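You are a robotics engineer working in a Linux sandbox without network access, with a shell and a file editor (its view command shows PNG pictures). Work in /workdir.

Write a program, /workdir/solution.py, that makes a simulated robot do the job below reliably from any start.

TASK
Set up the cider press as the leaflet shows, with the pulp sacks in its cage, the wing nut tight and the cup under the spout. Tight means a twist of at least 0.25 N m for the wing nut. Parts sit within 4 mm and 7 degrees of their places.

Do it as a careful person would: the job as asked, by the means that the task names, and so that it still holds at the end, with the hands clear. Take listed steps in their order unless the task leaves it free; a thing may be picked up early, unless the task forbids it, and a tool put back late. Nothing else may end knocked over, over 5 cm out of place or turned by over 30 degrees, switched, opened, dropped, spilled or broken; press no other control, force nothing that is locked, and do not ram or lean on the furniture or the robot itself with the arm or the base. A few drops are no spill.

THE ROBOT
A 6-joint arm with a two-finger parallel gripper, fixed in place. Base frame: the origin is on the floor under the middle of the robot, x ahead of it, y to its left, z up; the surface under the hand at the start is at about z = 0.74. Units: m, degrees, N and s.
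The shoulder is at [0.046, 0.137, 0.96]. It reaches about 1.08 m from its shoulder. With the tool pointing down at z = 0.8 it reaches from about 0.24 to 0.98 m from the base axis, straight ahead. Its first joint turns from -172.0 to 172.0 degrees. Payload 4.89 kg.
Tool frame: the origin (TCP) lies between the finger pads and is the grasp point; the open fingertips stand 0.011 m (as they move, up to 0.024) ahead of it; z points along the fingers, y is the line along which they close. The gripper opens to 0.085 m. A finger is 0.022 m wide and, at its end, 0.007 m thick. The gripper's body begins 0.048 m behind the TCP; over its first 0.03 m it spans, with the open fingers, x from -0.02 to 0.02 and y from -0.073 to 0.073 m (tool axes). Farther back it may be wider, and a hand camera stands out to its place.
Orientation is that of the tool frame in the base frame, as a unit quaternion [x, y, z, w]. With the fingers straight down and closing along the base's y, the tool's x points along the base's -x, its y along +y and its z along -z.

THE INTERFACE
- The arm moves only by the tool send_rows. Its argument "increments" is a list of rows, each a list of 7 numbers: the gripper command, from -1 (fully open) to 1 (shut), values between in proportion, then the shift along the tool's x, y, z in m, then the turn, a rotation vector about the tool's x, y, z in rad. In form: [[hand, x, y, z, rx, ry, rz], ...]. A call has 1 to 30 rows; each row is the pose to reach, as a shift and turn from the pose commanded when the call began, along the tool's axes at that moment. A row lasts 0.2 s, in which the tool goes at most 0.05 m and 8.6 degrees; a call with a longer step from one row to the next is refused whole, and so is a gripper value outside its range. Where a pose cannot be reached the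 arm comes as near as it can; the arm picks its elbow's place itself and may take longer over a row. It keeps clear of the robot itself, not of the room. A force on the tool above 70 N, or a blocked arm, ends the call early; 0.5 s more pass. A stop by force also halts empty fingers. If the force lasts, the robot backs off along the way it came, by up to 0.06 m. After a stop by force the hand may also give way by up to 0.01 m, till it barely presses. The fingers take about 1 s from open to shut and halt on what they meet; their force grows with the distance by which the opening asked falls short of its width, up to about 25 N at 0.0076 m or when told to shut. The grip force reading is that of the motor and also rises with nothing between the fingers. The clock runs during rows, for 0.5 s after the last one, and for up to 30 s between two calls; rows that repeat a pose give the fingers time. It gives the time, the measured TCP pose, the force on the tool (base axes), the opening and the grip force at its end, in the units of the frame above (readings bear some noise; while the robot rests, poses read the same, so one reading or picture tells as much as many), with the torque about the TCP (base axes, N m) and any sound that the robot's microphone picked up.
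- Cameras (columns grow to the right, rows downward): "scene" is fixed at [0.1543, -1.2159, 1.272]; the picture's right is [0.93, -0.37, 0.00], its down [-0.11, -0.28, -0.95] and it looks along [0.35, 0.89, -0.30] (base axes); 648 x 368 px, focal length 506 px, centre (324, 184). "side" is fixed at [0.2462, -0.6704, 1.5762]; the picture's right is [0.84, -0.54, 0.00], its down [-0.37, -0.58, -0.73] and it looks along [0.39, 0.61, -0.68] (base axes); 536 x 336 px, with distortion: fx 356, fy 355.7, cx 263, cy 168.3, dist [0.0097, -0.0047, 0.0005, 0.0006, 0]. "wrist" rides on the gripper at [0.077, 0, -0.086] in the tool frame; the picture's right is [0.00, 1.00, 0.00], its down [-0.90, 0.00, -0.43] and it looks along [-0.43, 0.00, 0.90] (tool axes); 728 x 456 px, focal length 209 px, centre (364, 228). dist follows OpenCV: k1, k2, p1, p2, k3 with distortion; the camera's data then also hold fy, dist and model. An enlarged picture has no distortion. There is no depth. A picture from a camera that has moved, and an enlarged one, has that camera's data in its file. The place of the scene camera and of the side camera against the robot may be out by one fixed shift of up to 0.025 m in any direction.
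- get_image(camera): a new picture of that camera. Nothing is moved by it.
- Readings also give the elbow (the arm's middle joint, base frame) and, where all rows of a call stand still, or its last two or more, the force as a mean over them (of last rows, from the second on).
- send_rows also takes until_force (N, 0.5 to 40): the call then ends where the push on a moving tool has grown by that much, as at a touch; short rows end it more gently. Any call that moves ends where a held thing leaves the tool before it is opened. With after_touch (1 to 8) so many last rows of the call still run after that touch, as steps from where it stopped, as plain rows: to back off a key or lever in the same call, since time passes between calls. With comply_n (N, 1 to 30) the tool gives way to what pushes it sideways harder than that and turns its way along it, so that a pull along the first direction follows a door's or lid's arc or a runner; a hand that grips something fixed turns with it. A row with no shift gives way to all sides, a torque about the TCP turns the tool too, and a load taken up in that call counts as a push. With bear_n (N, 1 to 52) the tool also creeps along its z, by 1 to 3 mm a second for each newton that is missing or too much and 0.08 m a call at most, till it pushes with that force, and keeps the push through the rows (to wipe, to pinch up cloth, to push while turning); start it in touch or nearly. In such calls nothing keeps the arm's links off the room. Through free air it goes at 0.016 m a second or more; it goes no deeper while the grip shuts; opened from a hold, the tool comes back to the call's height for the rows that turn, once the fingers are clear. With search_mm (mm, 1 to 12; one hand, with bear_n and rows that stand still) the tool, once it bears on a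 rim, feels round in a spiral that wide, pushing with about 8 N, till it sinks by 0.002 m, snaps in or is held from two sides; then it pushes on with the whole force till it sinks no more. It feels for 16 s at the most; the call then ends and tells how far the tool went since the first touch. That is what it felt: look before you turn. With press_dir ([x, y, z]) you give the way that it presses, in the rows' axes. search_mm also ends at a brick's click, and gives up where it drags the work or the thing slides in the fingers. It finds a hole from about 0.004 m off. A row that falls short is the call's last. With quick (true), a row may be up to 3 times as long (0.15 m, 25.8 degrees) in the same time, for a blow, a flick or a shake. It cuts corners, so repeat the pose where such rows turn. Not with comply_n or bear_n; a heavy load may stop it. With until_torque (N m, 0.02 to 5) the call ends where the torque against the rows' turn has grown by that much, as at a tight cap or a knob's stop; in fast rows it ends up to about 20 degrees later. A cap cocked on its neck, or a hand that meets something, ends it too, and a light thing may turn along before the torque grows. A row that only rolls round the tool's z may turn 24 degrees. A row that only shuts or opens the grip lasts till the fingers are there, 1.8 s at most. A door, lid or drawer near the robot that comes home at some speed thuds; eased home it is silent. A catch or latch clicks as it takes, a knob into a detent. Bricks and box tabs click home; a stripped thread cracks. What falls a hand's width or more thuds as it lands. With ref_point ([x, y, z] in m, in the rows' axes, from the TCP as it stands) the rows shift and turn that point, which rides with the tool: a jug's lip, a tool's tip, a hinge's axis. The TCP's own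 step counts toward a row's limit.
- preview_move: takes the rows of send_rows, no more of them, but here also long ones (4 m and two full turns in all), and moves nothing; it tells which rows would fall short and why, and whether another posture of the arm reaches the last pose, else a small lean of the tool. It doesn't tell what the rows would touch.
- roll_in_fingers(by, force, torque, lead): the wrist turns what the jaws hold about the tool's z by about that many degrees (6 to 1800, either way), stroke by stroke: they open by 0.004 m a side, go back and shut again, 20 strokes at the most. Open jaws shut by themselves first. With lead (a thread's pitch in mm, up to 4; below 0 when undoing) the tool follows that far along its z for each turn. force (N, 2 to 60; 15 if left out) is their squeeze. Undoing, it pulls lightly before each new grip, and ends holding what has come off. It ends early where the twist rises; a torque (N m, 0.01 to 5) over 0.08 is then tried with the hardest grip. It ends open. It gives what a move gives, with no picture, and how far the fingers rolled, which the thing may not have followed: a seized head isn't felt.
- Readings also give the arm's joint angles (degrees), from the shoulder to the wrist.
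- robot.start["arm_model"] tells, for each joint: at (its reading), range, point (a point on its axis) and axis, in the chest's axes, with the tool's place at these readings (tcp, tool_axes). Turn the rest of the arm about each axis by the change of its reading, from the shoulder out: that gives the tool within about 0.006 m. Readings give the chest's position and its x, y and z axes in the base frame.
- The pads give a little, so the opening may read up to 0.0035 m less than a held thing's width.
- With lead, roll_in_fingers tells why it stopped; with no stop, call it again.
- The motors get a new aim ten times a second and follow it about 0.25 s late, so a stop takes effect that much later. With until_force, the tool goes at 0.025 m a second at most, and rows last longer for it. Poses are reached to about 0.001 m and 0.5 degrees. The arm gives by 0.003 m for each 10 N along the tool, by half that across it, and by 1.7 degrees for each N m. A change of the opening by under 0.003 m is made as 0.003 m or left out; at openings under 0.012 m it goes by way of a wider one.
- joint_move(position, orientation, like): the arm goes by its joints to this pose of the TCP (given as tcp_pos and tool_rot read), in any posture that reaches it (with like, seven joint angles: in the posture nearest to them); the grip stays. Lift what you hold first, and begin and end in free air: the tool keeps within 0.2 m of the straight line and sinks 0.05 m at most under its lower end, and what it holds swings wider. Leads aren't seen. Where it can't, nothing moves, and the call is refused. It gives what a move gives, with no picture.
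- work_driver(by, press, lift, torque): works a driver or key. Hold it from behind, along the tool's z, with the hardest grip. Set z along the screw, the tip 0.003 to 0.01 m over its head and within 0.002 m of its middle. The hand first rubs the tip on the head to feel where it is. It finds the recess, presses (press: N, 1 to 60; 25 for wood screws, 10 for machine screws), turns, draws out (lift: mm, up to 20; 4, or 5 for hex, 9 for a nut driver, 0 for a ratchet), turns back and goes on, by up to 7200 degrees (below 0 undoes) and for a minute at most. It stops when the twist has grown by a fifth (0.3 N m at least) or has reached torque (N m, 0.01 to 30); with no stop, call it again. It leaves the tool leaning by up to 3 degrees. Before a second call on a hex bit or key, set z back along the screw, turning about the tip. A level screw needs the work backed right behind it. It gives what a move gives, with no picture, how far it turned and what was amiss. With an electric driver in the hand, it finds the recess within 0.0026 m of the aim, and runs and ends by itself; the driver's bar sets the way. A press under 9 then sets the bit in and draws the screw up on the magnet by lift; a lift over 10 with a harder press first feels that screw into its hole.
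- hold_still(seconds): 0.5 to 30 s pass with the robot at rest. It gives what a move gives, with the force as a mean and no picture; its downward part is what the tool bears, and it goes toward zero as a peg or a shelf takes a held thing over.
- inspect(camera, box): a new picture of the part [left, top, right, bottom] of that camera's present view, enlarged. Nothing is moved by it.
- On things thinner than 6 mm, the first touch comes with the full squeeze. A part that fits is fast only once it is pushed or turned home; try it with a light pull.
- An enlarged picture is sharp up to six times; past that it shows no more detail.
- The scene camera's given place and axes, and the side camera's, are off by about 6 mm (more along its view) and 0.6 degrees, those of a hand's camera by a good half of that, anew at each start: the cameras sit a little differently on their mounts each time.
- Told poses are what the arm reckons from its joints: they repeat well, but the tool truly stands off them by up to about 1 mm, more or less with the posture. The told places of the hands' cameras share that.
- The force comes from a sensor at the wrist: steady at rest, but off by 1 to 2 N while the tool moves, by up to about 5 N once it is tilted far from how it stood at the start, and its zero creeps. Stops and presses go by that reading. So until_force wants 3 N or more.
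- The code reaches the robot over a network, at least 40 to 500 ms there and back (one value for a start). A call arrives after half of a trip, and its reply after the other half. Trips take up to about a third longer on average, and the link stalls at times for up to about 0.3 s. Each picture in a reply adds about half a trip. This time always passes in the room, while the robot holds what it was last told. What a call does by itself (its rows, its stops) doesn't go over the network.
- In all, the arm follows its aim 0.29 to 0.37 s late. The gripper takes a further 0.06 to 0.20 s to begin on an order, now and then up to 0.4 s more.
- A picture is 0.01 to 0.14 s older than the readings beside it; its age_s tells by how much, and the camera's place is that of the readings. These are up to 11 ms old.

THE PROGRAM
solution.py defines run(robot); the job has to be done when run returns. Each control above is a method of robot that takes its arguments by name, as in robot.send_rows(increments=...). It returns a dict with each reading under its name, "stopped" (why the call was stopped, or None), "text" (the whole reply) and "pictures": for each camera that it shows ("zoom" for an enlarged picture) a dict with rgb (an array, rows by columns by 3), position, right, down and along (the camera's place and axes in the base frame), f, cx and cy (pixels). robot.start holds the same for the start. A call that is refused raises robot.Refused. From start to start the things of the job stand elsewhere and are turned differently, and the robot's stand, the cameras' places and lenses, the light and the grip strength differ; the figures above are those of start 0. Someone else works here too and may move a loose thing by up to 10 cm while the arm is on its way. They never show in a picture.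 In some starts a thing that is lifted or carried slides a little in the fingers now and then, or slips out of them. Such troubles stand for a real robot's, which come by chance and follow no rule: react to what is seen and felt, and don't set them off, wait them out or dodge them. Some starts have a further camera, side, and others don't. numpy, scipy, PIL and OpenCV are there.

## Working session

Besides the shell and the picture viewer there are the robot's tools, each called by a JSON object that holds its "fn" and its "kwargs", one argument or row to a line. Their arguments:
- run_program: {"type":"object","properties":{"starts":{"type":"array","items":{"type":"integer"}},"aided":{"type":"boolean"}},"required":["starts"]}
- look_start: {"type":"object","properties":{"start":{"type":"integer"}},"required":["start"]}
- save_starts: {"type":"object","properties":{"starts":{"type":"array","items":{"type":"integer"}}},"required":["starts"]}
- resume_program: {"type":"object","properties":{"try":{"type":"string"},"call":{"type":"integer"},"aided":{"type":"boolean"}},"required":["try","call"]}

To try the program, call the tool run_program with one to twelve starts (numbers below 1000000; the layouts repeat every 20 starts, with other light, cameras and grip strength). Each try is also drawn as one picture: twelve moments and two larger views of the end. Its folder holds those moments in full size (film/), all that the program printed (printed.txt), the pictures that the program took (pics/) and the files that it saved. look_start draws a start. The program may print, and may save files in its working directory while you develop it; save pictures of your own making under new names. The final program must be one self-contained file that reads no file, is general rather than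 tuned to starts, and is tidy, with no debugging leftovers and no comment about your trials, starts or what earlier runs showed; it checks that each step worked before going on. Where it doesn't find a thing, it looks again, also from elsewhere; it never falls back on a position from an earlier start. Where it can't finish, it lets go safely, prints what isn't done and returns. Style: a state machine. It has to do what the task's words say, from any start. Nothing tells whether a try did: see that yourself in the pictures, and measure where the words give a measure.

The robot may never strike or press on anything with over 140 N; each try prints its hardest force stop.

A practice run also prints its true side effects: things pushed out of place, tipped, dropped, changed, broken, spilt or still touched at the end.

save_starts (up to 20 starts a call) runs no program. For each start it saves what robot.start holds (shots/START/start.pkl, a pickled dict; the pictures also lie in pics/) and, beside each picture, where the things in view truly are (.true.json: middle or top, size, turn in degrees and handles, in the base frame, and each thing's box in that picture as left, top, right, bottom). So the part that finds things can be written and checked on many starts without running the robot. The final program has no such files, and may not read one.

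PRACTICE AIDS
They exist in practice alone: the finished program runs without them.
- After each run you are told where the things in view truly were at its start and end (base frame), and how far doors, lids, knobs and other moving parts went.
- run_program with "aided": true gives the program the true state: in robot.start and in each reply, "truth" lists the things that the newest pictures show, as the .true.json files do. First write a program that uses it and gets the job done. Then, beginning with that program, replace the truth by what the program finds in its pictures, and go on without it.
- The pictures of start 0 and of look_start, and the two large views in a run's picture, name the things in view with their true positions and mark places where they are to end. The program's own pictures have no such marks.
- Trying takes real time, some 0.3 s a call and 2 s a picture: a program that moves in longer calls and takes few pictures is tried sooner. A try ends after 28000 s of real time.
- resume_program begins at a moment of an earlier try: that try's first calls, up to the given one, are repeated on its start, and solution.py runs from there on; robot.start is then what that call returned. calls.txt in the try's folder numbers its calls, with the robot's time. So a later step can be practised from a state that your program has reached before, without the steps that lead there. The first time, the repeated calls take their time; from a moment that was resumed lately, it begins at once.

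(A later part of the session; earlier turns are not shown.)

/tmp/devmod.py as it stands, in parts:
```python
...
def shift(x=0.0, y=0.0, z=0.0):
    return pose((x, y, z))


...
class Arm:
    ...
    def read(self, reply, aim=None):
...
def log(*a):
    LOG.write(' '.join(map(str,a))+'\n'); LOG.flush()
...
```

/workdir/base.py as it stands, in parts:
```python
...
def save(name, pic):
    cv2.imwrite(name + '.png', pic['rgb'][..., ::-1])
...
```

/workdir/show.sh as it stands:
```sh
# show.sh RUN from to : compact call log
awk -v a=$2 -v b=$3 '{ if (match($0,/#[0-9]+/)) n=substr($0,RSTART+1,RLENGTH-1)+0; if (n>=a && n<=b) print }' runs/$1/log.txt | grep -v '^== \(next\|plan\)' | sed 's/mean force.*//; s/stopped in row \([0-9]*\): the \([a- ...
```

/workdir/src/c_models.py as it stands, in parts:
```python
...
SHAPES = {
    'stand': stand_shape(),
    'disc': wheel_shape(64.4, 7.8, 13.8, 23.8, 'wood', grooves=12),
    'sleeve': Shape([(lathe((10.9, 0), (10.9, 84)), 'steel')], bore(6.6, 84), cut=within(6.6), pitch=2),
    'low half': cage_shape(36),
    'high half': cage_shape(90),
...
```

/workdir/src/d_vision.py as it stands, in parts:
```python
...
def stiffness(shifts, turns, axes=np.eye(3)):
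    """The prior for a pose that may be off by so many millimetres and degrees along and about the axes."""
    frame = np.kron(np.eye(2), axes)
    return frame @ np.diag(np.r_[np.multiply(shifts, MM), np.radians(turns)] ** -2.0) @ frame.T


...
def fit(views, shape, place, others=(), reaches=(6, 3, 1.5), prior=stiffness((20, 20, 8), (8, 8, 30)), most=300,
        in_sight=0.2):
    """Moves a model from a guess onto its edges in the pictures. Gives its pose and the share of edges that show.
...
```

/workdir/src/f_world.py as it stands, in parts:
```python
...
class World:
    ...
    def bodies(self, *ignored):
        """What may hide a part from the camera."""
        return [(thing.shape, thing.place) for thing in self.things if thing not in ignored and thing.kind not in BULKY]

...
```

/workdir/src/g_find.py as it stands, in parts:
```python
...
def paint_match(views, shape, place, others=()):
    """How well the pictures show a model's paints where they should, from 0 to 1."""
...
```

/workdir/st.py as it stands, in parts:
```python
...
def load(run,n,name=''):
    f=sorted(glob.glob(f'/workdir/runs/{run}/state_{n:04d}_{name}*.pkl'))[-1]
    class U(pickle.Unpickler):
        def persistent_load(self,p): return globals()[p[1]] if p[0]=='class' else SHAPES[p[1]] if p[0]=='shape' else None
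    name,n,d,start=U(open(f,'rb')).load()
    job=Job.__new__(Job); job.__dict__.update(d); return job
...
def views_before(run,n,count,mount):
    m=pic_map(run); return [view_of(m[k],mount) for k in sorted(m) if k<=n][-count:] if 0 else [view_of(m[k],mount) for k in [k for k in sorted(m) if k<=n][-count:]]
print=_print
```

{"fn": "run_program", "kwargs": {
  "starts": [68,71],
  "aided": true
}}

```text
start 68: the program ran to its end; ended at 1308 s after 874 calls; force stops 0; side effects: cp cage high was dropped, not set down; picture: runs/031_start68/film.png
truly, at the start (base frame, m): cider press stand middle [0.602, -0.001, 0.863], turned -89.0 degrees; drain disc middle [0.705, -0.21, 0.764], turned -90.0 degrees; spindle sleeve middle [0.671, 0.218, 0.794], turned -83.0 degrees; low eyed cage half middle [0.719, 0.34, 0.802], turned -90.0 degrees; high eyed cage half middle [0.602, 0.34, 0.802], turned -90.0 degrees; cage pin middle [0.749, 0.158, 0.798], turned -90.0 degrees; apple pulp sack middle [0.475, 0.421, 0.787], turned 13.0 degrees; half moon plank middle [0.564, -0.212, 0.767], turned -90.0 degrees; pressing block middle [0.484, -0.212, 0.765], turned 0.0 degrees; cage pin middle [0.699, 0.158, 0.798], turned -90.0 degrees; apple pulp sack middle [0.43, 0.23, 0.783], turned -27.0 degrees; half moon plank middle [0.561, -0.362, 0.767], turned 98.0 degrees; pressing block middle [0.492, -0.351, 0.765], turned 176.0 degrees; thrust plate middle [0.73, -0.38, 0.763], turned -90.0 degrees; cider cup middle [0.589, 0.172, 0.776], turned 70.0 degrees; wing nut middle [0.644, -0.338, 0.768], turned -71.0 degrees
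truly, at the end (base frame, m): cider press stand middle [0.602, -0.001, 0.863], turned -89.0 degrees; drain disc middle [0.634, 0.0, 0.842], turned -90.0 degrees; spindle sleeve middle [0.635, 0.0, 0.896], turned -127.0 degrees; low eyed cage half middle [0.668, 0.001, 0.88], turned -89.0 degrees; high eyed cage half middle [0.6, -0.001, 0.88], turned 91.0 degrees; cage pin middle [0.75, 0.162, 0.798], turned -77.0 degrees; apple pulp sack middle [0.475, 0.421, 0.787], turned 13.0 degrees; half moon plank middle [0.564, -0.212, 0.767], turned -90.0 degrees; pressing block middle [0.484, -0.212, 0.765], turned 0.0 degrees; cage pin middle [0.633, 0.087, 0.898], turned -143.0 degrees; apple pulp sack middle [0.43, 0.23, 0.783], turned -27.0 degrees; half moon plank middle [0.561, -0.362, 0.767], turned 98.0 degrees; pressing block middle [0.492, -0.351, 0.765], turned 176.0 degrees; thrust plate middle [0.73, -0.38, 0.763], turned -90.0 degrees; cider cup middle [0.589, 0.172, 0.776], turned 70.0 degrees; wing nut middle [0.644, -0.338, 0.768], turned -71.0 degrees
drain disc: the part has been moved
spindle sleeve: DROP 99
spindle sleeve: DROP 97
spindle sleeve: the part has slipped out of the fingers
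high-eyed cage half: DROP 109
high-eyed cage half: DROP 127
high-eyed cage half: DROP 112
left cage pin: DROP 127
left cage pin: DROP 109
Not done: the right cage pin is not in place; the far pulp sack is not in place; the near pulp sack is not in place; the far plank is not in place; the near plank is not in place; the left block is not in place; the right block is not in place; the thrust plate is not in place; the wing nut is not in place; the cup is not in place; the wing nut is not tight

start 71: the program ran to its end; ended at 618 s after 363 calls; force stops 0; side effects: none; picture: runs/031_start71/film.png
truly, at the start (base frame, m): cider press stand middle [0.6, 0.145, 0.863], turned -90.0 degrees; drain disc middle [0.705, -0.06, 0.764], turned -90.0 degrees; spindle sleeve middle [0.728, 0.352, 0.794], turned -15.0 degrees; low eyed cage half middle [0.719, 0.49, 0.802], turned -90.0 degrees; high eyed cage half middle [0.608, 0.536, 0.802], turned -92.0 degrees; cage pin middle [0.749, 0.308, 0.798], turned -90.0 degrees; apple pulp sack middle [0.463, 0.536, 0.787], turned 128.0 degrees; half moon plank middle [0.564, -0.062, 0.767], turned -90.0 degrees; pressing block middle [0.484, -0.062, 0.765], turned 0.0 degrees; cage pin middle [0.699, 0.308, 0.798], turned -90.0 degrees; apple pulp sack middle [0.497, 0.373, 0.787], turned -90.0 degrees; half moon plank middle [0.564, -0.228, 0.767], turned -90.0 degrees; pressing block middle [0.385, -0.118, 0.753], turned -88.0 degrees; thrust plate middle [0.731, -0.28, 0.763], turned -65.0 degrees; cider cup middle [0.575, 0.31, 0.776], turned -90.0 degrees; wing nut middle [0.64, -0.23, 0.768], turned -90.0 degrees
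truly, at the end (base frame, m): cider press stand middle [0.6, 0.145, 0.863], turned -90.0 degrees; drain disc middle [0.632, 0.144, 0.842], turned -61.0 degrees; spindle sleeve middle [0.699, -0.096, 0.762], turned 44.0 degrees; low eyed cage half middle [0.719, 0.49, 0.802], turned -90.0 degrees; high eyed cage half middle [0.608, 0.536, 0.802], turned -92.0 degrees; cage pin middle [0.749, 0.308, 0.798], turned -90.0 degrees; apple pulp sack middle [0.463, 0.536, 0.787], turned 128.0 degrees; half moon plank middle [0.564, -0.062, 0.767], turned -90.0 degrees; pressing block middle [0.484, -0.062, 0.765], turned 0.0 degrees; cage pin middle [0.699, 0.308, 0.798], turned -90.0 degrees; apple pulp sack middle [0.497, 0.373, 0.787], turned -90.0 degrees; half moon plank middle [0.564, -0.228, 0.767], turned -90.0 degrees; pressing block middle [0.385, -0.118, 0.753], turned -88.0 degrees; thrust plate middle [0.731, -0.28, 0.763], turned -65.0 degrees; cider cup middle [0.575, 0.31, 0.776], turned -90.0 degrees; wing nut middle [0.64, -0.23, 0.768], turned -90.0 degrees
spindle sleeve: DROP 95
spindle sleeve: DROP 131
spindle sleeve: DROP 110
spindle sleeve: there is no free grasp
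spindle sleeve: there is no free grasp
spindle sleeve: there is no free grasp
spindle sleeve: there is no free grasp
spindle sleeve: the hand has met something
spindle sleeve: there is no free grasp
Not done: the spindle sleeve is not in place; the low-eyed cage half is not in place; the high-eyed cage half is not in place; the left cage pin is not in place; the right cage pin is not in place; the far pulp sack is not in place; the near pulp sack is not in place; the far plank is not in place; the near plank is not in place; the left block is not in place; the right block is not in place; the thrust plate is not in place; the wing nut is not in place; the cup is not in place; the wing nut is not tight
```

```bash
cd /workdir; grep -n 'grasp lean\|fit#\|found\|>>\|settle' runs/031_start68/log.txt | sed -n '/pin: DROP 109/,$p' | cut -c1-150 | head -60
```

```text
660:>>! left cage pin: DROP 109
669:>  fit#606 pin x2 0.12 NO moved [-2.7 -6.6  3.4] 23deg | truth d[-1.3 -2.9 -0.2] yaw -0 tilt 5/5
674:>  fit#615 cup x3 0.42 moved [-0.1 -0.3  0.6] 1deg | truth d[ 0.7 -0.5 -0.4] yaw -1 tilt 1/0
675:>  fit#615 pin x3 0.57 moved [-0.8  0.1  0.8] 25deg | truth d[ 0.8  0.3 -0. ] yaw 1 tilt 2/2
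676:>  found 
685:>  fit#633 plate x3 0.57 moved [-0.   0.9  0.3] 2deg | truth d[ 1.   1.2 -0.3] yaw -2 tilt 1/0
686:>  fit#633 plank x3 0.48 moved [-0.1  0.9 -0.3] 1deg | truth d[ 1.1  0.2 -1.1] yaw 0 tilt 1/0
687:>  fit#633 plank x3 0.43 moved [-0.   1.  -0.4] 0deg | truth d[ 0.8  1.2 -1.1] yaw 0 tilt 0/0
688:>  fit#633 nut x3 0.43 moved [0.1 1.1 0.8] 1deg | truth d[ 1.   0.8 -0.7] yaw -0 tilt 1/0
689:>  fit#633 block x3 0.54 moved [-0.3  0.4 -1.8] 1deg | truth d[0.6 0.6 0.1] yaw 0 tilt 0/0
690:>  fit#633 block x3 0.46 moved [ 0.1  0.2 -1.7] 1deg | truth d[ 0.8  0.8 -0.2] yaw 1 tilt 1/0
691:>  fit#633 sack x3 0.35 moved [0.4 0.4 1.5] 0deg | truth d[-0.4  0.5  1.1] yaw -0 tilt 0/0
692:>  fit#633 sack x3 0.32 moved [ 0.1  0.4 -0.9] 0deg | truth d[ 0.8  0.3 -1.4] yaw 0 tilt 9/9
693:>  fit#633 cup x3 0.33 moved [ 0.9  0.  -0.8] 5deg | truth d[ 1.6 -0.5 -1.2] yaw -2 tilt 1/0
694:>  fit#633 pin x3 0.46 moved [ 2.9  0.5 -0.1] 18deg | truth d[ 3.7  0.8 -0.1] yaw -1 tilt 5/2
695:>  found 
700:>  fit#639 pin x2 0.64 moved [-2.7  0.  -0.8] 5deg | truth d[ 1.   0.8 -0.9] yaw -0 tilt 2/2
703:>  grasp lean 8/8 at [-10.6   0.   98.4] PinStep
706:>  fit#643 pin x1 0.71 moved [ 0.5 -0.4  0.1] 1deg | truth d[ 1.5  0.4 -0.7] yaw -0 tilt 2/2
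707:>  fit#643 pin x3 0.66 moved [-0.  -0.1  0.2] 10deg | truth d[ 1.   0.7 -0.7] yaw -0 tilt 2/2
731:>  fit#666 pin x2 0.06 NO moved [-0.4 -1.1 -0.1] 5deg | truth d[-0.7 -0.5 -0.7] yaw -0 tilt 0/1
736:>  fit#675 pin x3 0.26 moved [-0.  -0.5 -0.2] 14deg | truth d[-0.7 -1.  -0.9] yaw -1 tilt 2/1
738:>  settle pin 0.28 error [0.5 0.3 0.1] 0 | truth d[-0.2 -0.2 -0.6] yaw 2 tilt 0/1
739:>> left cage pin: miss 0.14 TRUE [0.  0.6 0.3] yaw 0 tilt 1 t1046
740:>  settle low half 0.37 error [ 1.1  0.6 -0.1] -1 | truth d[ 0.2  0.7 -0.3] yaw -0 tilt 0/0
741:>> low-eyed cage half: miss 0.68 TRUE [0.6 0.8 0. ] yaw 0 tilt 0 t1046
742:>  settle high half 0.40 error [-1.   0.1 -0.1] -0 | truth d[ 2.2  0.1 -0.4] yaw 0 tilt 0/0
743:>> high-eyed cage half: miss 0.37 TRUE [-1.5  0.   0. ] yaw 0 tilt 0 t1046
753:>  fit#693 plate x3 0.52 moved [-0.  -0.1 -0.5] 1deg | truth d[ 1.   1.1 -0.7] yaw -1 tilt 1/0
754:>  fit#693 plank x3 0.45 moved [-0.4 -0.1  0.1] 1deg | truth d[ 0.8  0.1 -1. ] yaw 0 tilt 0/0
755:>  fit#693 plank x3 0.39 moved [-0.4 -0.2 -0.2] 0deg | truth d[ 0.5  0.9 -1.3] yaw 0 tilt 0/0
756:>  fit#693 nut x3 0.38 moved [-0.2  0.1 -0.2] 1deg | truth d[ 0.7  0.9 -1. ] yaw -0 tilt 2/0
757:>  fit#693 block x3 0.52 moved [-0.5 -0.5  0.8] 1deg | truth d[0.1 0.1 0.8] yaw 0 tilt 1/0
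758:>  fit#693 block x3 0.54 moved [-0.5 -0.4 -0.5] 1deg | truth d[ 0.3  0.4 -0.7] yaw 1 tilt 1/0
759:>  fit#693 sack x3 0.34 moved [-0.2  0.4 -0.9] 0deg | truth d[-0.6  0.8  0.2] yaw -0 tilt 0/0
760:>  fit#693 sack x3 0.31 moved [ 0.2 -0.1  0.2] 1deg | truth d[ 0.9  0.2 -1.2] yaw 0 tilt 10/9
761:>  fit#693 cup x3 0.33 moved [ 0.1  0.3 -2.1] 8deg | truth d[ 1.7 -0.2 -3.3] yaw 1 tilt 0/0
762:>  found 
772:>  fit#711 plate x3 0.56 moved [-0.3  0.3  0.7] 1deg | truth d[ 0.7  1.4 -0. ] yaw -2 tilt 1/0
773:>  fit#711 plank x3 0.46 moved [0.3 0.1 0. ] 1deg | truth d[ 1.1  0.2 -1. ] yaw 0 tilt 1/0
774:>  fit#711 plank x3 0.41 moved [0.3 0.4 0.1] 1deg | truth d[ 0.8  1.3 -1.2] yaw 0 tilt 1/0
775:>  fit#711 nut x3 0.43 moved [0.1 0.1 0.3] 1deg | truth d[ 0.8  1.  -0.6] yaw -0 tilt 1/0
776:>  fit#711 block x3 0.51 moved [ 0.3  1.2 -1.6] 1deg | truth d[ 0.5  1.3 -0.8] yaw 0 tilt 0/0
777:>  fit#711 block x3 0.49 moved [0.7 0.4 0.7] 1deg | truth d[ 1.   0.7 -0. ] yaw 1 tilt 1/0
778:>  fit#711 sack x3 0.38 moved [0.3 0.1 0.5] 0deg | truth d[-0.3  0.9  0.7] yaw -0 tilt 0/0
779:>  fit#711 sack x3 0.33 moved [-0.2  0.5  0.4] 1deg | truth d[ 0.7  0.7 -0.8] yaw 0 tilt 9/9
780:>  fit#711 cup x3 0.34 moved [-0.4  0.4  2.6] 3deg | truth d[ 1.3  0.2 -0.7] yaw -1 tilt 1/0
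781:>  found 
791:>  fit#729 plate x3 0.59 moved [ 0.3 -0.1 -0.6] 1deg | truth d[ 1.   1.3 -0.6] yaw 2 tilt 1/0
792:>  fit#729 plank x3 0.49 moved [-0.1  0.4  0.5] 1deg | truth d[ 0.9  0.6 -0.5] yaw 0 tilt 1/0
793:>  fit#729 plank x3 0.41 moved [-0.1 -0.1  0.5] 1deg | truth d[ 0.7  1.2 -0.7] yaw 0 tilt 1/0
794:>  fit#729 nut x3 0.40 moved [-0.1  0.1 -0.1] 1deg | truth d[ 0.7  1.  -0.7] yaw -0 tilt 1/0
795:>  fit#729 block x3 0.62 moved [-0.1 -0.8  1.9] 0deg | truth d[0.4 0.5 1.1] yaw 0 tilt 0/0
796:>  fit#729 block x3 0.54 moved [-0.6  0.   0.5] 1deg | truth d[0.4 0.8 0.5] yaw 1 tilt 1/0
797:>  fit#729 sack x3 0.38 moved [ 0.1  0.  -0.5] 0deg | truth d[-0.2  1.   0.3] yaw -0 tilt 0/0
798:>  fit#729 sack x3 0.34 moved [ 0.4 -0.3 -0.4] 0deg | truth d[ 1.1  0.4 -1.2] yaw 0 tilt 9/9
799:>  fit#729 cup x3 0.36 moved [ 0.1 -0.6 -2.5] 3deg | truth d[ 1.5 -0.4 -3.3] yaw 2 tilt 1/0
800:>  found 
810:>  fit#747 plate x3 0.54 moved [ 1.  -0.2 -1.2] 0deg | truth d[ 2.   1.1 -1.8] yaw 2 tilt 1/0
811:>  fit#747 plank x3 0.47 moved [ 0.4 -0.3 -1.3] 0deg | truth d[ 1.3  0.2 -1.8] yaw 0 tilt 0/0
```

```bash
cd /workdir && grep -n 'grasp lean\|fit#\|found\|>>\|settle' runs/031_start71/log.txt | sed -n '/DROP 110/,$p' | cut -c1-150 | head -60
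```

```text
124:>>! spindle sleeve: DROP 110
133:>  fit#148 sleeve x2 0.01 NO moved [-4.4  6.  16.6] 5deg | truth d[ 57.4 -18.4  31.6] yaw 0 tilt 0/90
140:>  fit#159 low half x3 0.43 moved [-0.2 -0.8 -0. ] 0deg | truth d[-1.5 -1.6  0.1] yaw 0 tilt 0/0
141:>  fit#159 cup x3 0.41 moved [-1.4  1.3  0.7] 5deg | truth d[ 0.1 -2.1  0.6] yaw -2 tilt 1/0
142:>  fit#159 pin x3 0.59 moved [-0.1 -1.1 -1.3] 12deg | truth d[ 0.3 -1.4  0.1] yaw -0 tilt 2/2
143:>  fit#159 pin x3 0.57 moved [-0.5 -0.9 -0.2] 12deg | truth d[ 0.4 -1.1  0.1] yaw -0 tilt 2/2
144:>  found sleeve[670, 370, 761]/90 peg[646, 309, 759]/7
149:>  fit#165 sleeve x2 0.48 moved [0.6 0.1 0.2] 1deg | truth d[-0.1 -1.  -0.4] yaw -0 tilt 90/90
151:>>! spindle sleeve: there is no free grasp
161:>  fit#180 sleeve x3 0.47 moved [ 0.2  0.1 -0.4] 3deg | truth d[ 0.1 -1.  -0.8] yaw -2 tilt 90/90
163:>>! spindle sleeve: there is no free grasp
174:>  fit#196 sleeve x3 0.47 moved [ 0.1 -0.1 -0.2] 1deg | truth d[ 0.2 -1.1 -0.9] yaw 2 tilt 90/90
176:>>! spindle sleeve: there is no free grasp
187:>  fit#212 sleeve x3 0.49 moved [ 0.2 -0.1 -0. ] 8deg | truth d[ 0.4 -1.2 -0.9] yaw 0 tilt 90/90
190:>  grasp lean 10/10 at [-17.2   4.6  81. ] Shifting
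193:>  fit#216 sleeve x1 0.57 moved [0.  0.4 1.1] 2deg | truth d[ 0.4 -0.8  0.2] yaw 2 tilt 89/90
194:>  fit#216 sleeve x4 0.52 moved [0.  0.  0.1] 0deg | truth d[ 0.4 -1.1 -0.8] yaw 0 tilt 90/90
220:>  fit#242 sleeve x3 0.40 moved [-0.5 -0.3 -0.9] 2deg | truth d[ 0.2 -1.  -0.6] yaw -2 tilt 90/90
223:>  grasp lean 10/10 at [-17.2   4.6  81. ] Shifting
226:>  fit#246 sleeve x1 0.67 moved [0.2 0.3 1.4] 1deg | truth d[ 0.4 -0.7  0.8] yaw -1 tilt 89/90
227:>  fit#246 sleeve x4 0.47 moved [ 0.  -0.2 -0.2] 2deg | truth d[ 0.2 -1.2 -0.8] yaw -0 tilt 90/90
251:>  fit#270 sleeve x3 0.44 moved [-1.6 -0.7 -0.8] 8deg | truth d[-0.9 -1.4 -0.7] yaw 0 tilt 88/90
254:>  grasp lean 10/10 at [-17.2   4.6  81. ] Shifting
257:>  fit#274 sleeve x1 0.62 moved [0.6 0.6 1.3] 3deg | truth d[-0.3 -0.8  0.6] yaw -2 tilt 89/90
258:>  fit#274 sleeve x4 0.51 moved [0.7 0.3 0.4] 2deg | truth d[-0.2 -1.1 -0.3] yaw -1 tilt 90/90
282:>  fit#298 sleeve x3 0.40 moved [-0.7 -0.3 -2.5] 11deg | truth d[-1.  -2.  -1.3] yaw 1 tilt 88/90
285:>  grasp lean 10/10 at [-17.2   4.6  81. ] Shifting
288:>  fit#302 sleeve x1 0.65 moved [1.3 1.3 2.2] 1deg | truth d[ 0.2 -0.7  0.9] yaw 1 tilt 89/90
289:>  fit#302 sleeve x4 0.51 moved [1.2 0.8 0.9] 12deg | truth d[ 0.2 -1.2 -0.3] yaw -0 tilt 90/90
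313:>  fit#326 sleeve x3 0.44 moved [-1.5 -1.2 -2. ] 11deg | truth d[-0.9 -1.  -0.7] yaw -0 tilt 90/90
315:>>! spindle sleeve: there is no free grasp
325:>  fit#341 sleeve x3 0.19 moved [ 0.7  0.4 -0.1] 14deg | truth d[-0.1 -0.6 -0.7] yaw 1 tilt 90/90
328:>  grasp lean 30/60 at [-18.8   0.   81. ] Step
331:>  fit#345 sleeve x1 0.50 moved [ 0.1 -0.3  0.2] 0deg | truth d[-0.  -0.9 -0.5] yaw 1 tilt 90/90
332:>  fit#345 sleeve x4 0.49 moved [-0.1 -0.3 -0.2] 5deg | truth d[-0.2 -0.9 -0.9] yaw 1 tilt 90/90
335:>>! spindle sleeve: the hand has met something
346:>  fit#363 sleeve x3 0.41 moved [-1.1 -0.5 -0.3] 5deg | truth d[-1.3 -1.4 -1.2] yaw 0 tilt 92/90
348:>>! spindle sleeve: there is no free grasp
351:>>! Not done: the spindle sleeve is not in place; the low-eyed cage half is not in place; the high-eyed cage half is not in place; the left cage p
```

```bash
cd /workdir && export OMP_NUM_THREADS=1 && ls runs/031_start71/state_* | tr '\n' ' '; sh show.sh 031_start71 341 350; python3 -c "
from PIL import Image
ims=[Image.open(f) for f in ('runs/031_start68/fit_0606_2.jpg','runs/031_start68/fit_0666_2.jpg','runs/031_start71/fit_0341_3.jpg')]
W=max(i.size[0] for i in ims);H=sum(i.size[1] for i in ims)
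o=Image.new('RGB',(W,H));y=0
for i in ims:o.paste(i,(0,y));y+=i.size[1]
o.thumbnail((1700,1700));o.save('/tmp/a.png')"
```

```text
runs/031_start71/state_0000_find_stand.pkl runs/031_start71/state_0025_survey.pkl runs/031_start71/state_0043_locate.pkl runs/031_start71/state_0058_carry.pkl runs/031_start71/state_0070_locate.pkl runs/031_start71/state_0078_locate.pkl runs/031_start71/state_0094_recheck_stand.pkl runs/031_start71/state_0094_recover.pkl runs/031_start71/state_0100_locate.pkl runs/031_start71/state_0115_recheck_stand.pkl runs/031_start71/state_0115_recover.pkl runs/031_start71/state_0121_locate.pkl runs/031_start71/state_0136_recheck_stand.pkl runs/031_start71/state_0136_recover.pkl runs/031_start71/state_0142_locate.pkl runs/031_start71/state_0148_search.pkl runs/031_start71/state_0159_locate.pkl runs/031_start71/state_0165_recheck_stand.pkl runs/031_start71/state_0165_recover.pkl runs/031_start71/state_0171_locate.pkl runs/031_start71/state_0180_recheck_stand.pkl runs/031_start71/state_0180_recover.pkl runs/031_start71/state_0187_locate.pkl runs/031_start71/state_0196_recheck_stand.pkl runs/031_start71/state_0196_recover.pkl runs/031_start71/state_0203_locate.pkl runs/031_start71/state_0221_carry.pkl runs/031_start71/state_0232_locate.pkl runs/031_start71/state_0251_carry.pkl runs/031_start71/state_0260_locate.pkl runs/031_start71/state_0279_carry.pkl runs/031_start71/state_0288_locate.pkl runs/031_start71/state_0307_carry.pkl runs/031_start71/state_0316_locate.pkl runs/031_start71/state_0326_recheck_stand.pkl runs/031_start71/state_0326_recover.pkl runs/031_start71/state_0332_locate.pkl runs/031_start71/state_0347_recover.pkl runs/031_start71/state_0348_recheck_stand.pkl runs/031_start71/state_0354_locate.pkl runs/031_start71/state_0363_give_up.pkl > fit#341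 sleeve x3 0.19 moved [ 0.7 0.4 -0.1] 14deg | truth d[-0.1 -0.6 -0.7] yaw 1 tilt 90/90
== take spindle sleeve #341 t582
> grasp lean 30/60 at [-18.8 0. 81. ] Step
 #343 t586 send14 p[ 726.8 -124. 893.3] F[-0.5 1.3 -0.4] gap35.6 g0 
 #344 t590 send2 {F6} p[ 726.7 -124. 821.7] F[0.5 1.5 0.2] gap35.6 g0 
> fit#345 sleeve x1 0.50 moved [ 0.1 -0.3 0.2] 0deg | truth d[-0. -0.9 -0.5] yaw 1 tilt 90/90
> fit#345 sleeve x4 0.49 moved [-0.1 -0.3 -0.2] 5deg | truth d[-0.2 -0.9 -0.9] yaw 1 tilt 90/90
 #346 t592 send1 p[ 728.3 -123.3 807.6] F[ 0.8 1.4 -0.5] gap35.6 g0 
 #347 t595 send10 {F5} p[ 727.6 -122.9 780.2] F[0.2 1.5 1.2] gap35.6 g0 STOP 10 force
>>! spindle sleeve: the hand has met something
== recover spindle sleeve #347 t595
 #348 t600 send25 {F12} p[ 727.6 -122.4 903.6] F[ 0.7 0.1 -0.3] gap35.6 g0 
== recheck_stand spindle sleeve #348 t600
 #350 t604 send12 p[ 621.6 19.1 1096.1] F[ 1.2 -0.6 -0.8] gap85.1 g0 
```

View /tmp/a.png

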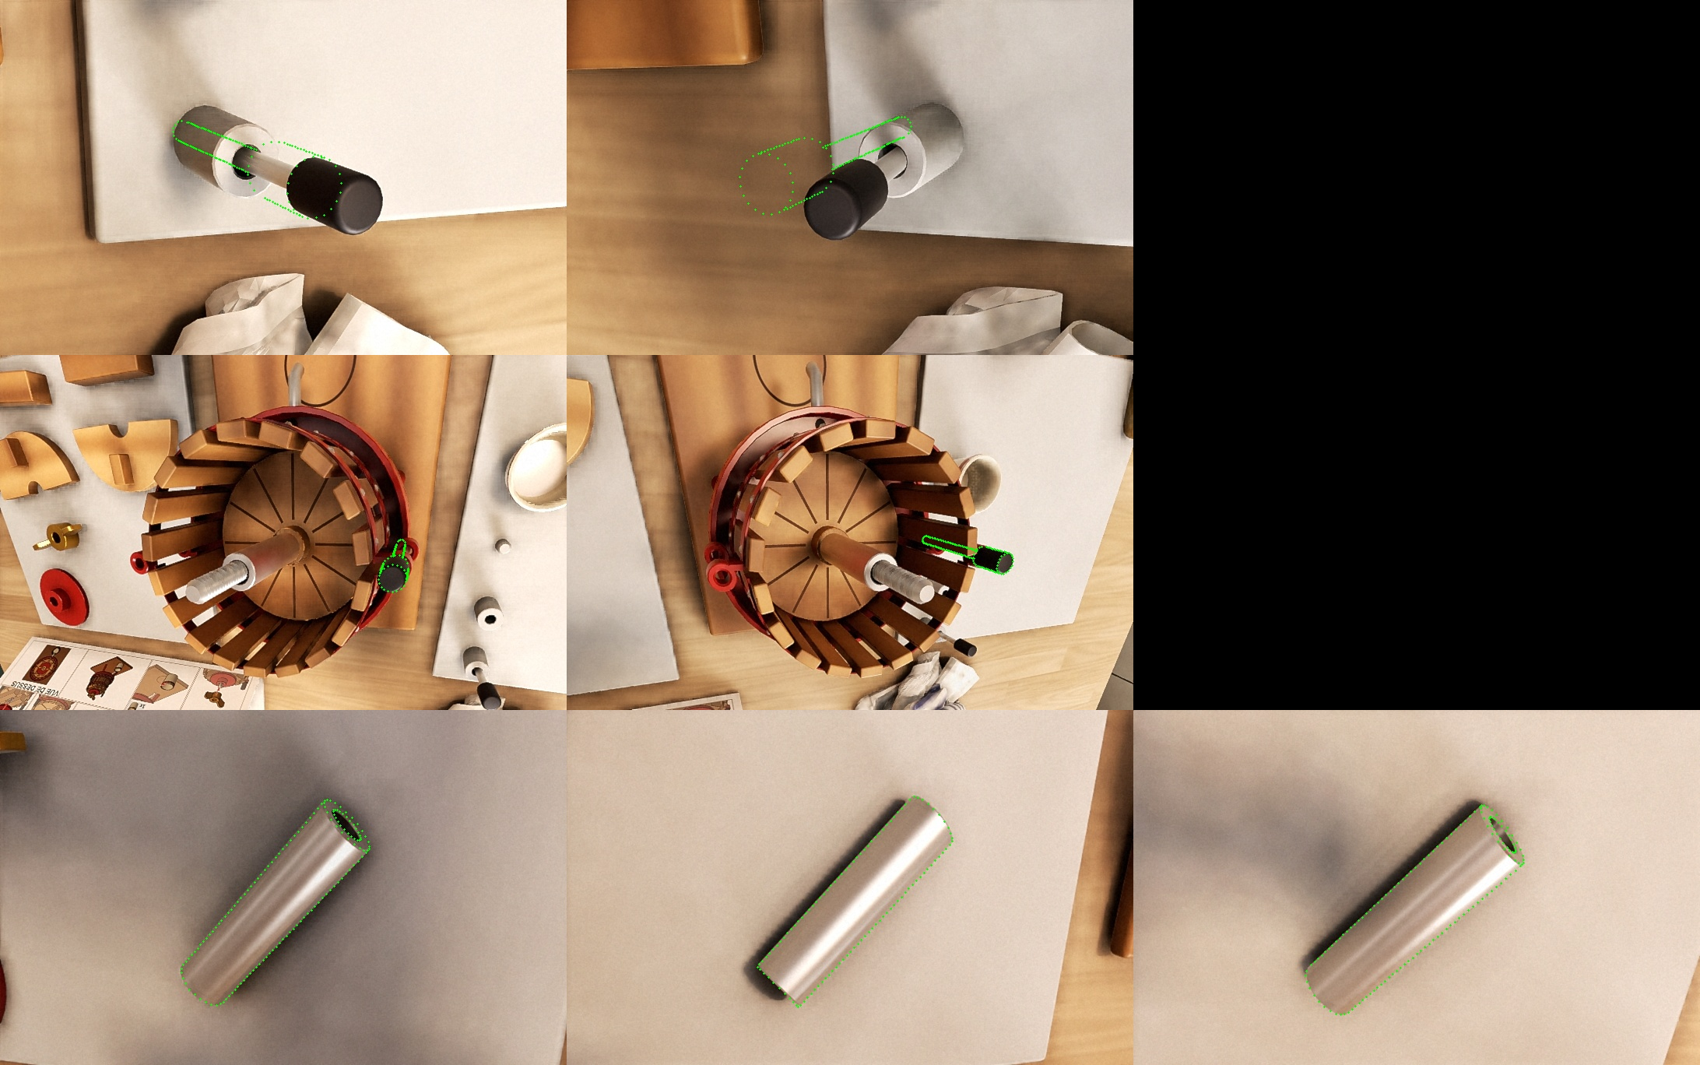

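```bash
cd /workdir && export OMP_NUM_THREADS=1 && for k in pin sleeve disc "low half" "high half" sack plank block plate nut cup; do echo -n "$k: "; for r in runs/02[4-9]* runs/03*; do awk -v k="$k" '/^== release/{f=1} f&&index($0,"fit#")&&index($0," " k " x"){match($0,/ x[0-9] [0-9.]+/); print substr($0,RSTART+4,RLENGTH-4); f=0} /^== (take|search)/{f=0}' $r/log.txt; done | sort -n | tr '\n' ' ' | cut -c1-150; echo; done
cat > t1.py <<'E'
exec(open('st.py').read())
np.set_printoptions(precision=2)
SHAPES['mat']=SHAPES['mats']
for r in sorted(glob.glob('runs/02[68]*')+glob.glob('runs/03*')):
    run=os.path.basename(r); L=open(r+'/log.txt').read()
    for m in re.finditer(r'== release \w+ cage pin.*?== locate \w+ cage pin #(\d+).*?fit#(\d+) pin x(\d) ([\d.]+)',L,re.S):
        job=load(run,int(m[1]),'locate'); views=views_before(run,int(m[2]),int(m[3]),job.arm.mount)
        others=job.world.bodies(job.part)
        place,sup=fit(views,SHAPES['pin'],job.part.place,others,reaches=(8,4,2,1))
        out=[]
        for dz in (0.01,0.03):
            p2,s2=fit(views,SHAPES['pin'],shift(0,0,dz)@job.part.place,others,reaches=(2,1),prior=stiffness((1,1,1),(1,1,1))); out+=[round(s2,2),round(paint_match(views,SHAPES['pin'],p2,others),2)]
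        print(run,m[2],m[4],'support',round(sup,2),'paint',round(paint_match(views,SHAPES['pin'],place,others),2),*out)
E
timeout 560 python3 -u t1.py
```

```text
pin: 0.06 0.14 0.19 0.19 0.21 0.28 0.30 0.33 0.33 0.33 0.36 0.37 0.39 0.41 0.41 0.41 0.46 0.55 0.55 0.57 0.57 0.57 0.60 0.62 0.64 0.64 0.64 0.64 0.65 0.66 

sleeve: 0.20 0.28 0.32 0.32 0.32 0.33 0.34 0.34 0.34 0.36 0.40 0.40 0.41 0.44 0.44 0.44 0.51 0.52 0.55 0.55 0.57 0.59 0.60 0.62 0.63 

disc: 0.42 0.48 0.51 0.51 0.52 0.53 0.53 0.54 0.56 0.58 0.62 0.63 0.69 

low half: 0.23 0.23 0.25 0.26 0.27 0.34 0.35 0.36 0.36 0.37 0.37 0.37 0.37 0.37 0.37 0.38 0.41 0.42 0.42 0.43 0.44 0.44 0.44 0.45 0.45 0.45 0.46 0.46 0.47 0.48 

high half: 0.32 0.32 0.32 0.33 0.33 0.34 0.34 0.34 0.35 0.36 0.36 0.36 0.39 0.39 0.43 0.44 0.47 0.47 0.49 0.49 0.51 0.53 0.56 0.58 0.58 0.59 

sack: 0.01 0.13 0.16 0.18 0.19 0.19 0.20 0.21 0.22 0.23 0.24 0.25 0.25 0.26 0.26 0.27 0.27 0.28 0.28 0.28 0.28 0.29 0.30 0.30 0.30 0.31 0.31 0.31 0.31 0.32 

plank: 0.40 0.43 0.45 0.46 0.49 0.49 0.51 0.52 0.52 0.55 0.55 0.55 0.56 0.57 0.58 0.58 0.60 0.60 0.60 0.61 0.62 0.65 

block: 0.38 0.41 0.41 0.45 0.46 0.47 0.47 0.47 0.47 0.48 0.49 0.50 0.50 0.51 0.51 0.51 0.52 0.52 0.52 0.53 0.55 0.55 0.57 0.62 

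plate: 0.44 0.46 0.50 0.52 0.53 0.56 0.57 0.57 0.58 0.60 0.60 0.61 0.63 0.64 0.65 

nut: 0.28 0.35 0.37 0.38 0.41 0.43 0.43 0.44 0.44 0.44 0.45 0.46 0.47 0.47 0.51 

cup: 0.33 0.34 0.36 0.36 0.38 0.39 0.43 0.45 0.46 0.46 0.47 0.47 0.47 0.48 0.51 0.52 0.53 

026_start49 216 0.19 support 0.56 paint 0.11 0.06 0.18 0.1 0.15
026_start49 249 0.21 support 0.6 paint 0.12 0.12 0.09 0.06 0.16
026_start57 257 0.30 support 0.6 paint 0.25 0.09 0.23 0.02 0.18
026_start57 299 0.41 support 0.51 paint 0.65 0.13 0.16 0.18 0.17
026_start58 229 0.33 support 0.65 paint 0.26 0.14 0.25 0.07 0.2
026_start58 262 0.28 support 0.62 paint 0.2 0.05 0.14 0.03 0.19
026_start65 220 0.41 support 0.68 paint 0.37 0.05 0.31 0.19 0.22
026_start65 253 0.39 support 0.73 paint 0.28 0.12 0.23 0.14 0.16
028_start60 234 0.19 support 0.77 paint 0.06 0.11 0.08 0.08 0.15
028_start60 267 0.36 support 0.52 paint 0.49 0.1 0.11 0.1 0.08
028_start63 332 0.14 support 0.66 paint 0.05 0.2 0.1 0.11 0.15
028_start63 390 0.46 support 0.59 paint 0.61 0.26 0.1 0.18 0.08
028_start66 239 0.33 support 0.5 paint 0.44 0.13 0.09 0.14 0.13
028_start66 273 0.37 support 0.51 paint 0.52 0.13 0.09 0.13 0.08
028_start79 214 0.33 support 0.56 paint 0.35 0.11 0.07 0.15 0.14
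028_start79 247 0.64 support 0.79 paint 0.65 0.18 0.09 0.18 0.1
031_start68 666 0.06 support 0.77 paint 0.01 0.22 0.09 0.16 0.12
```

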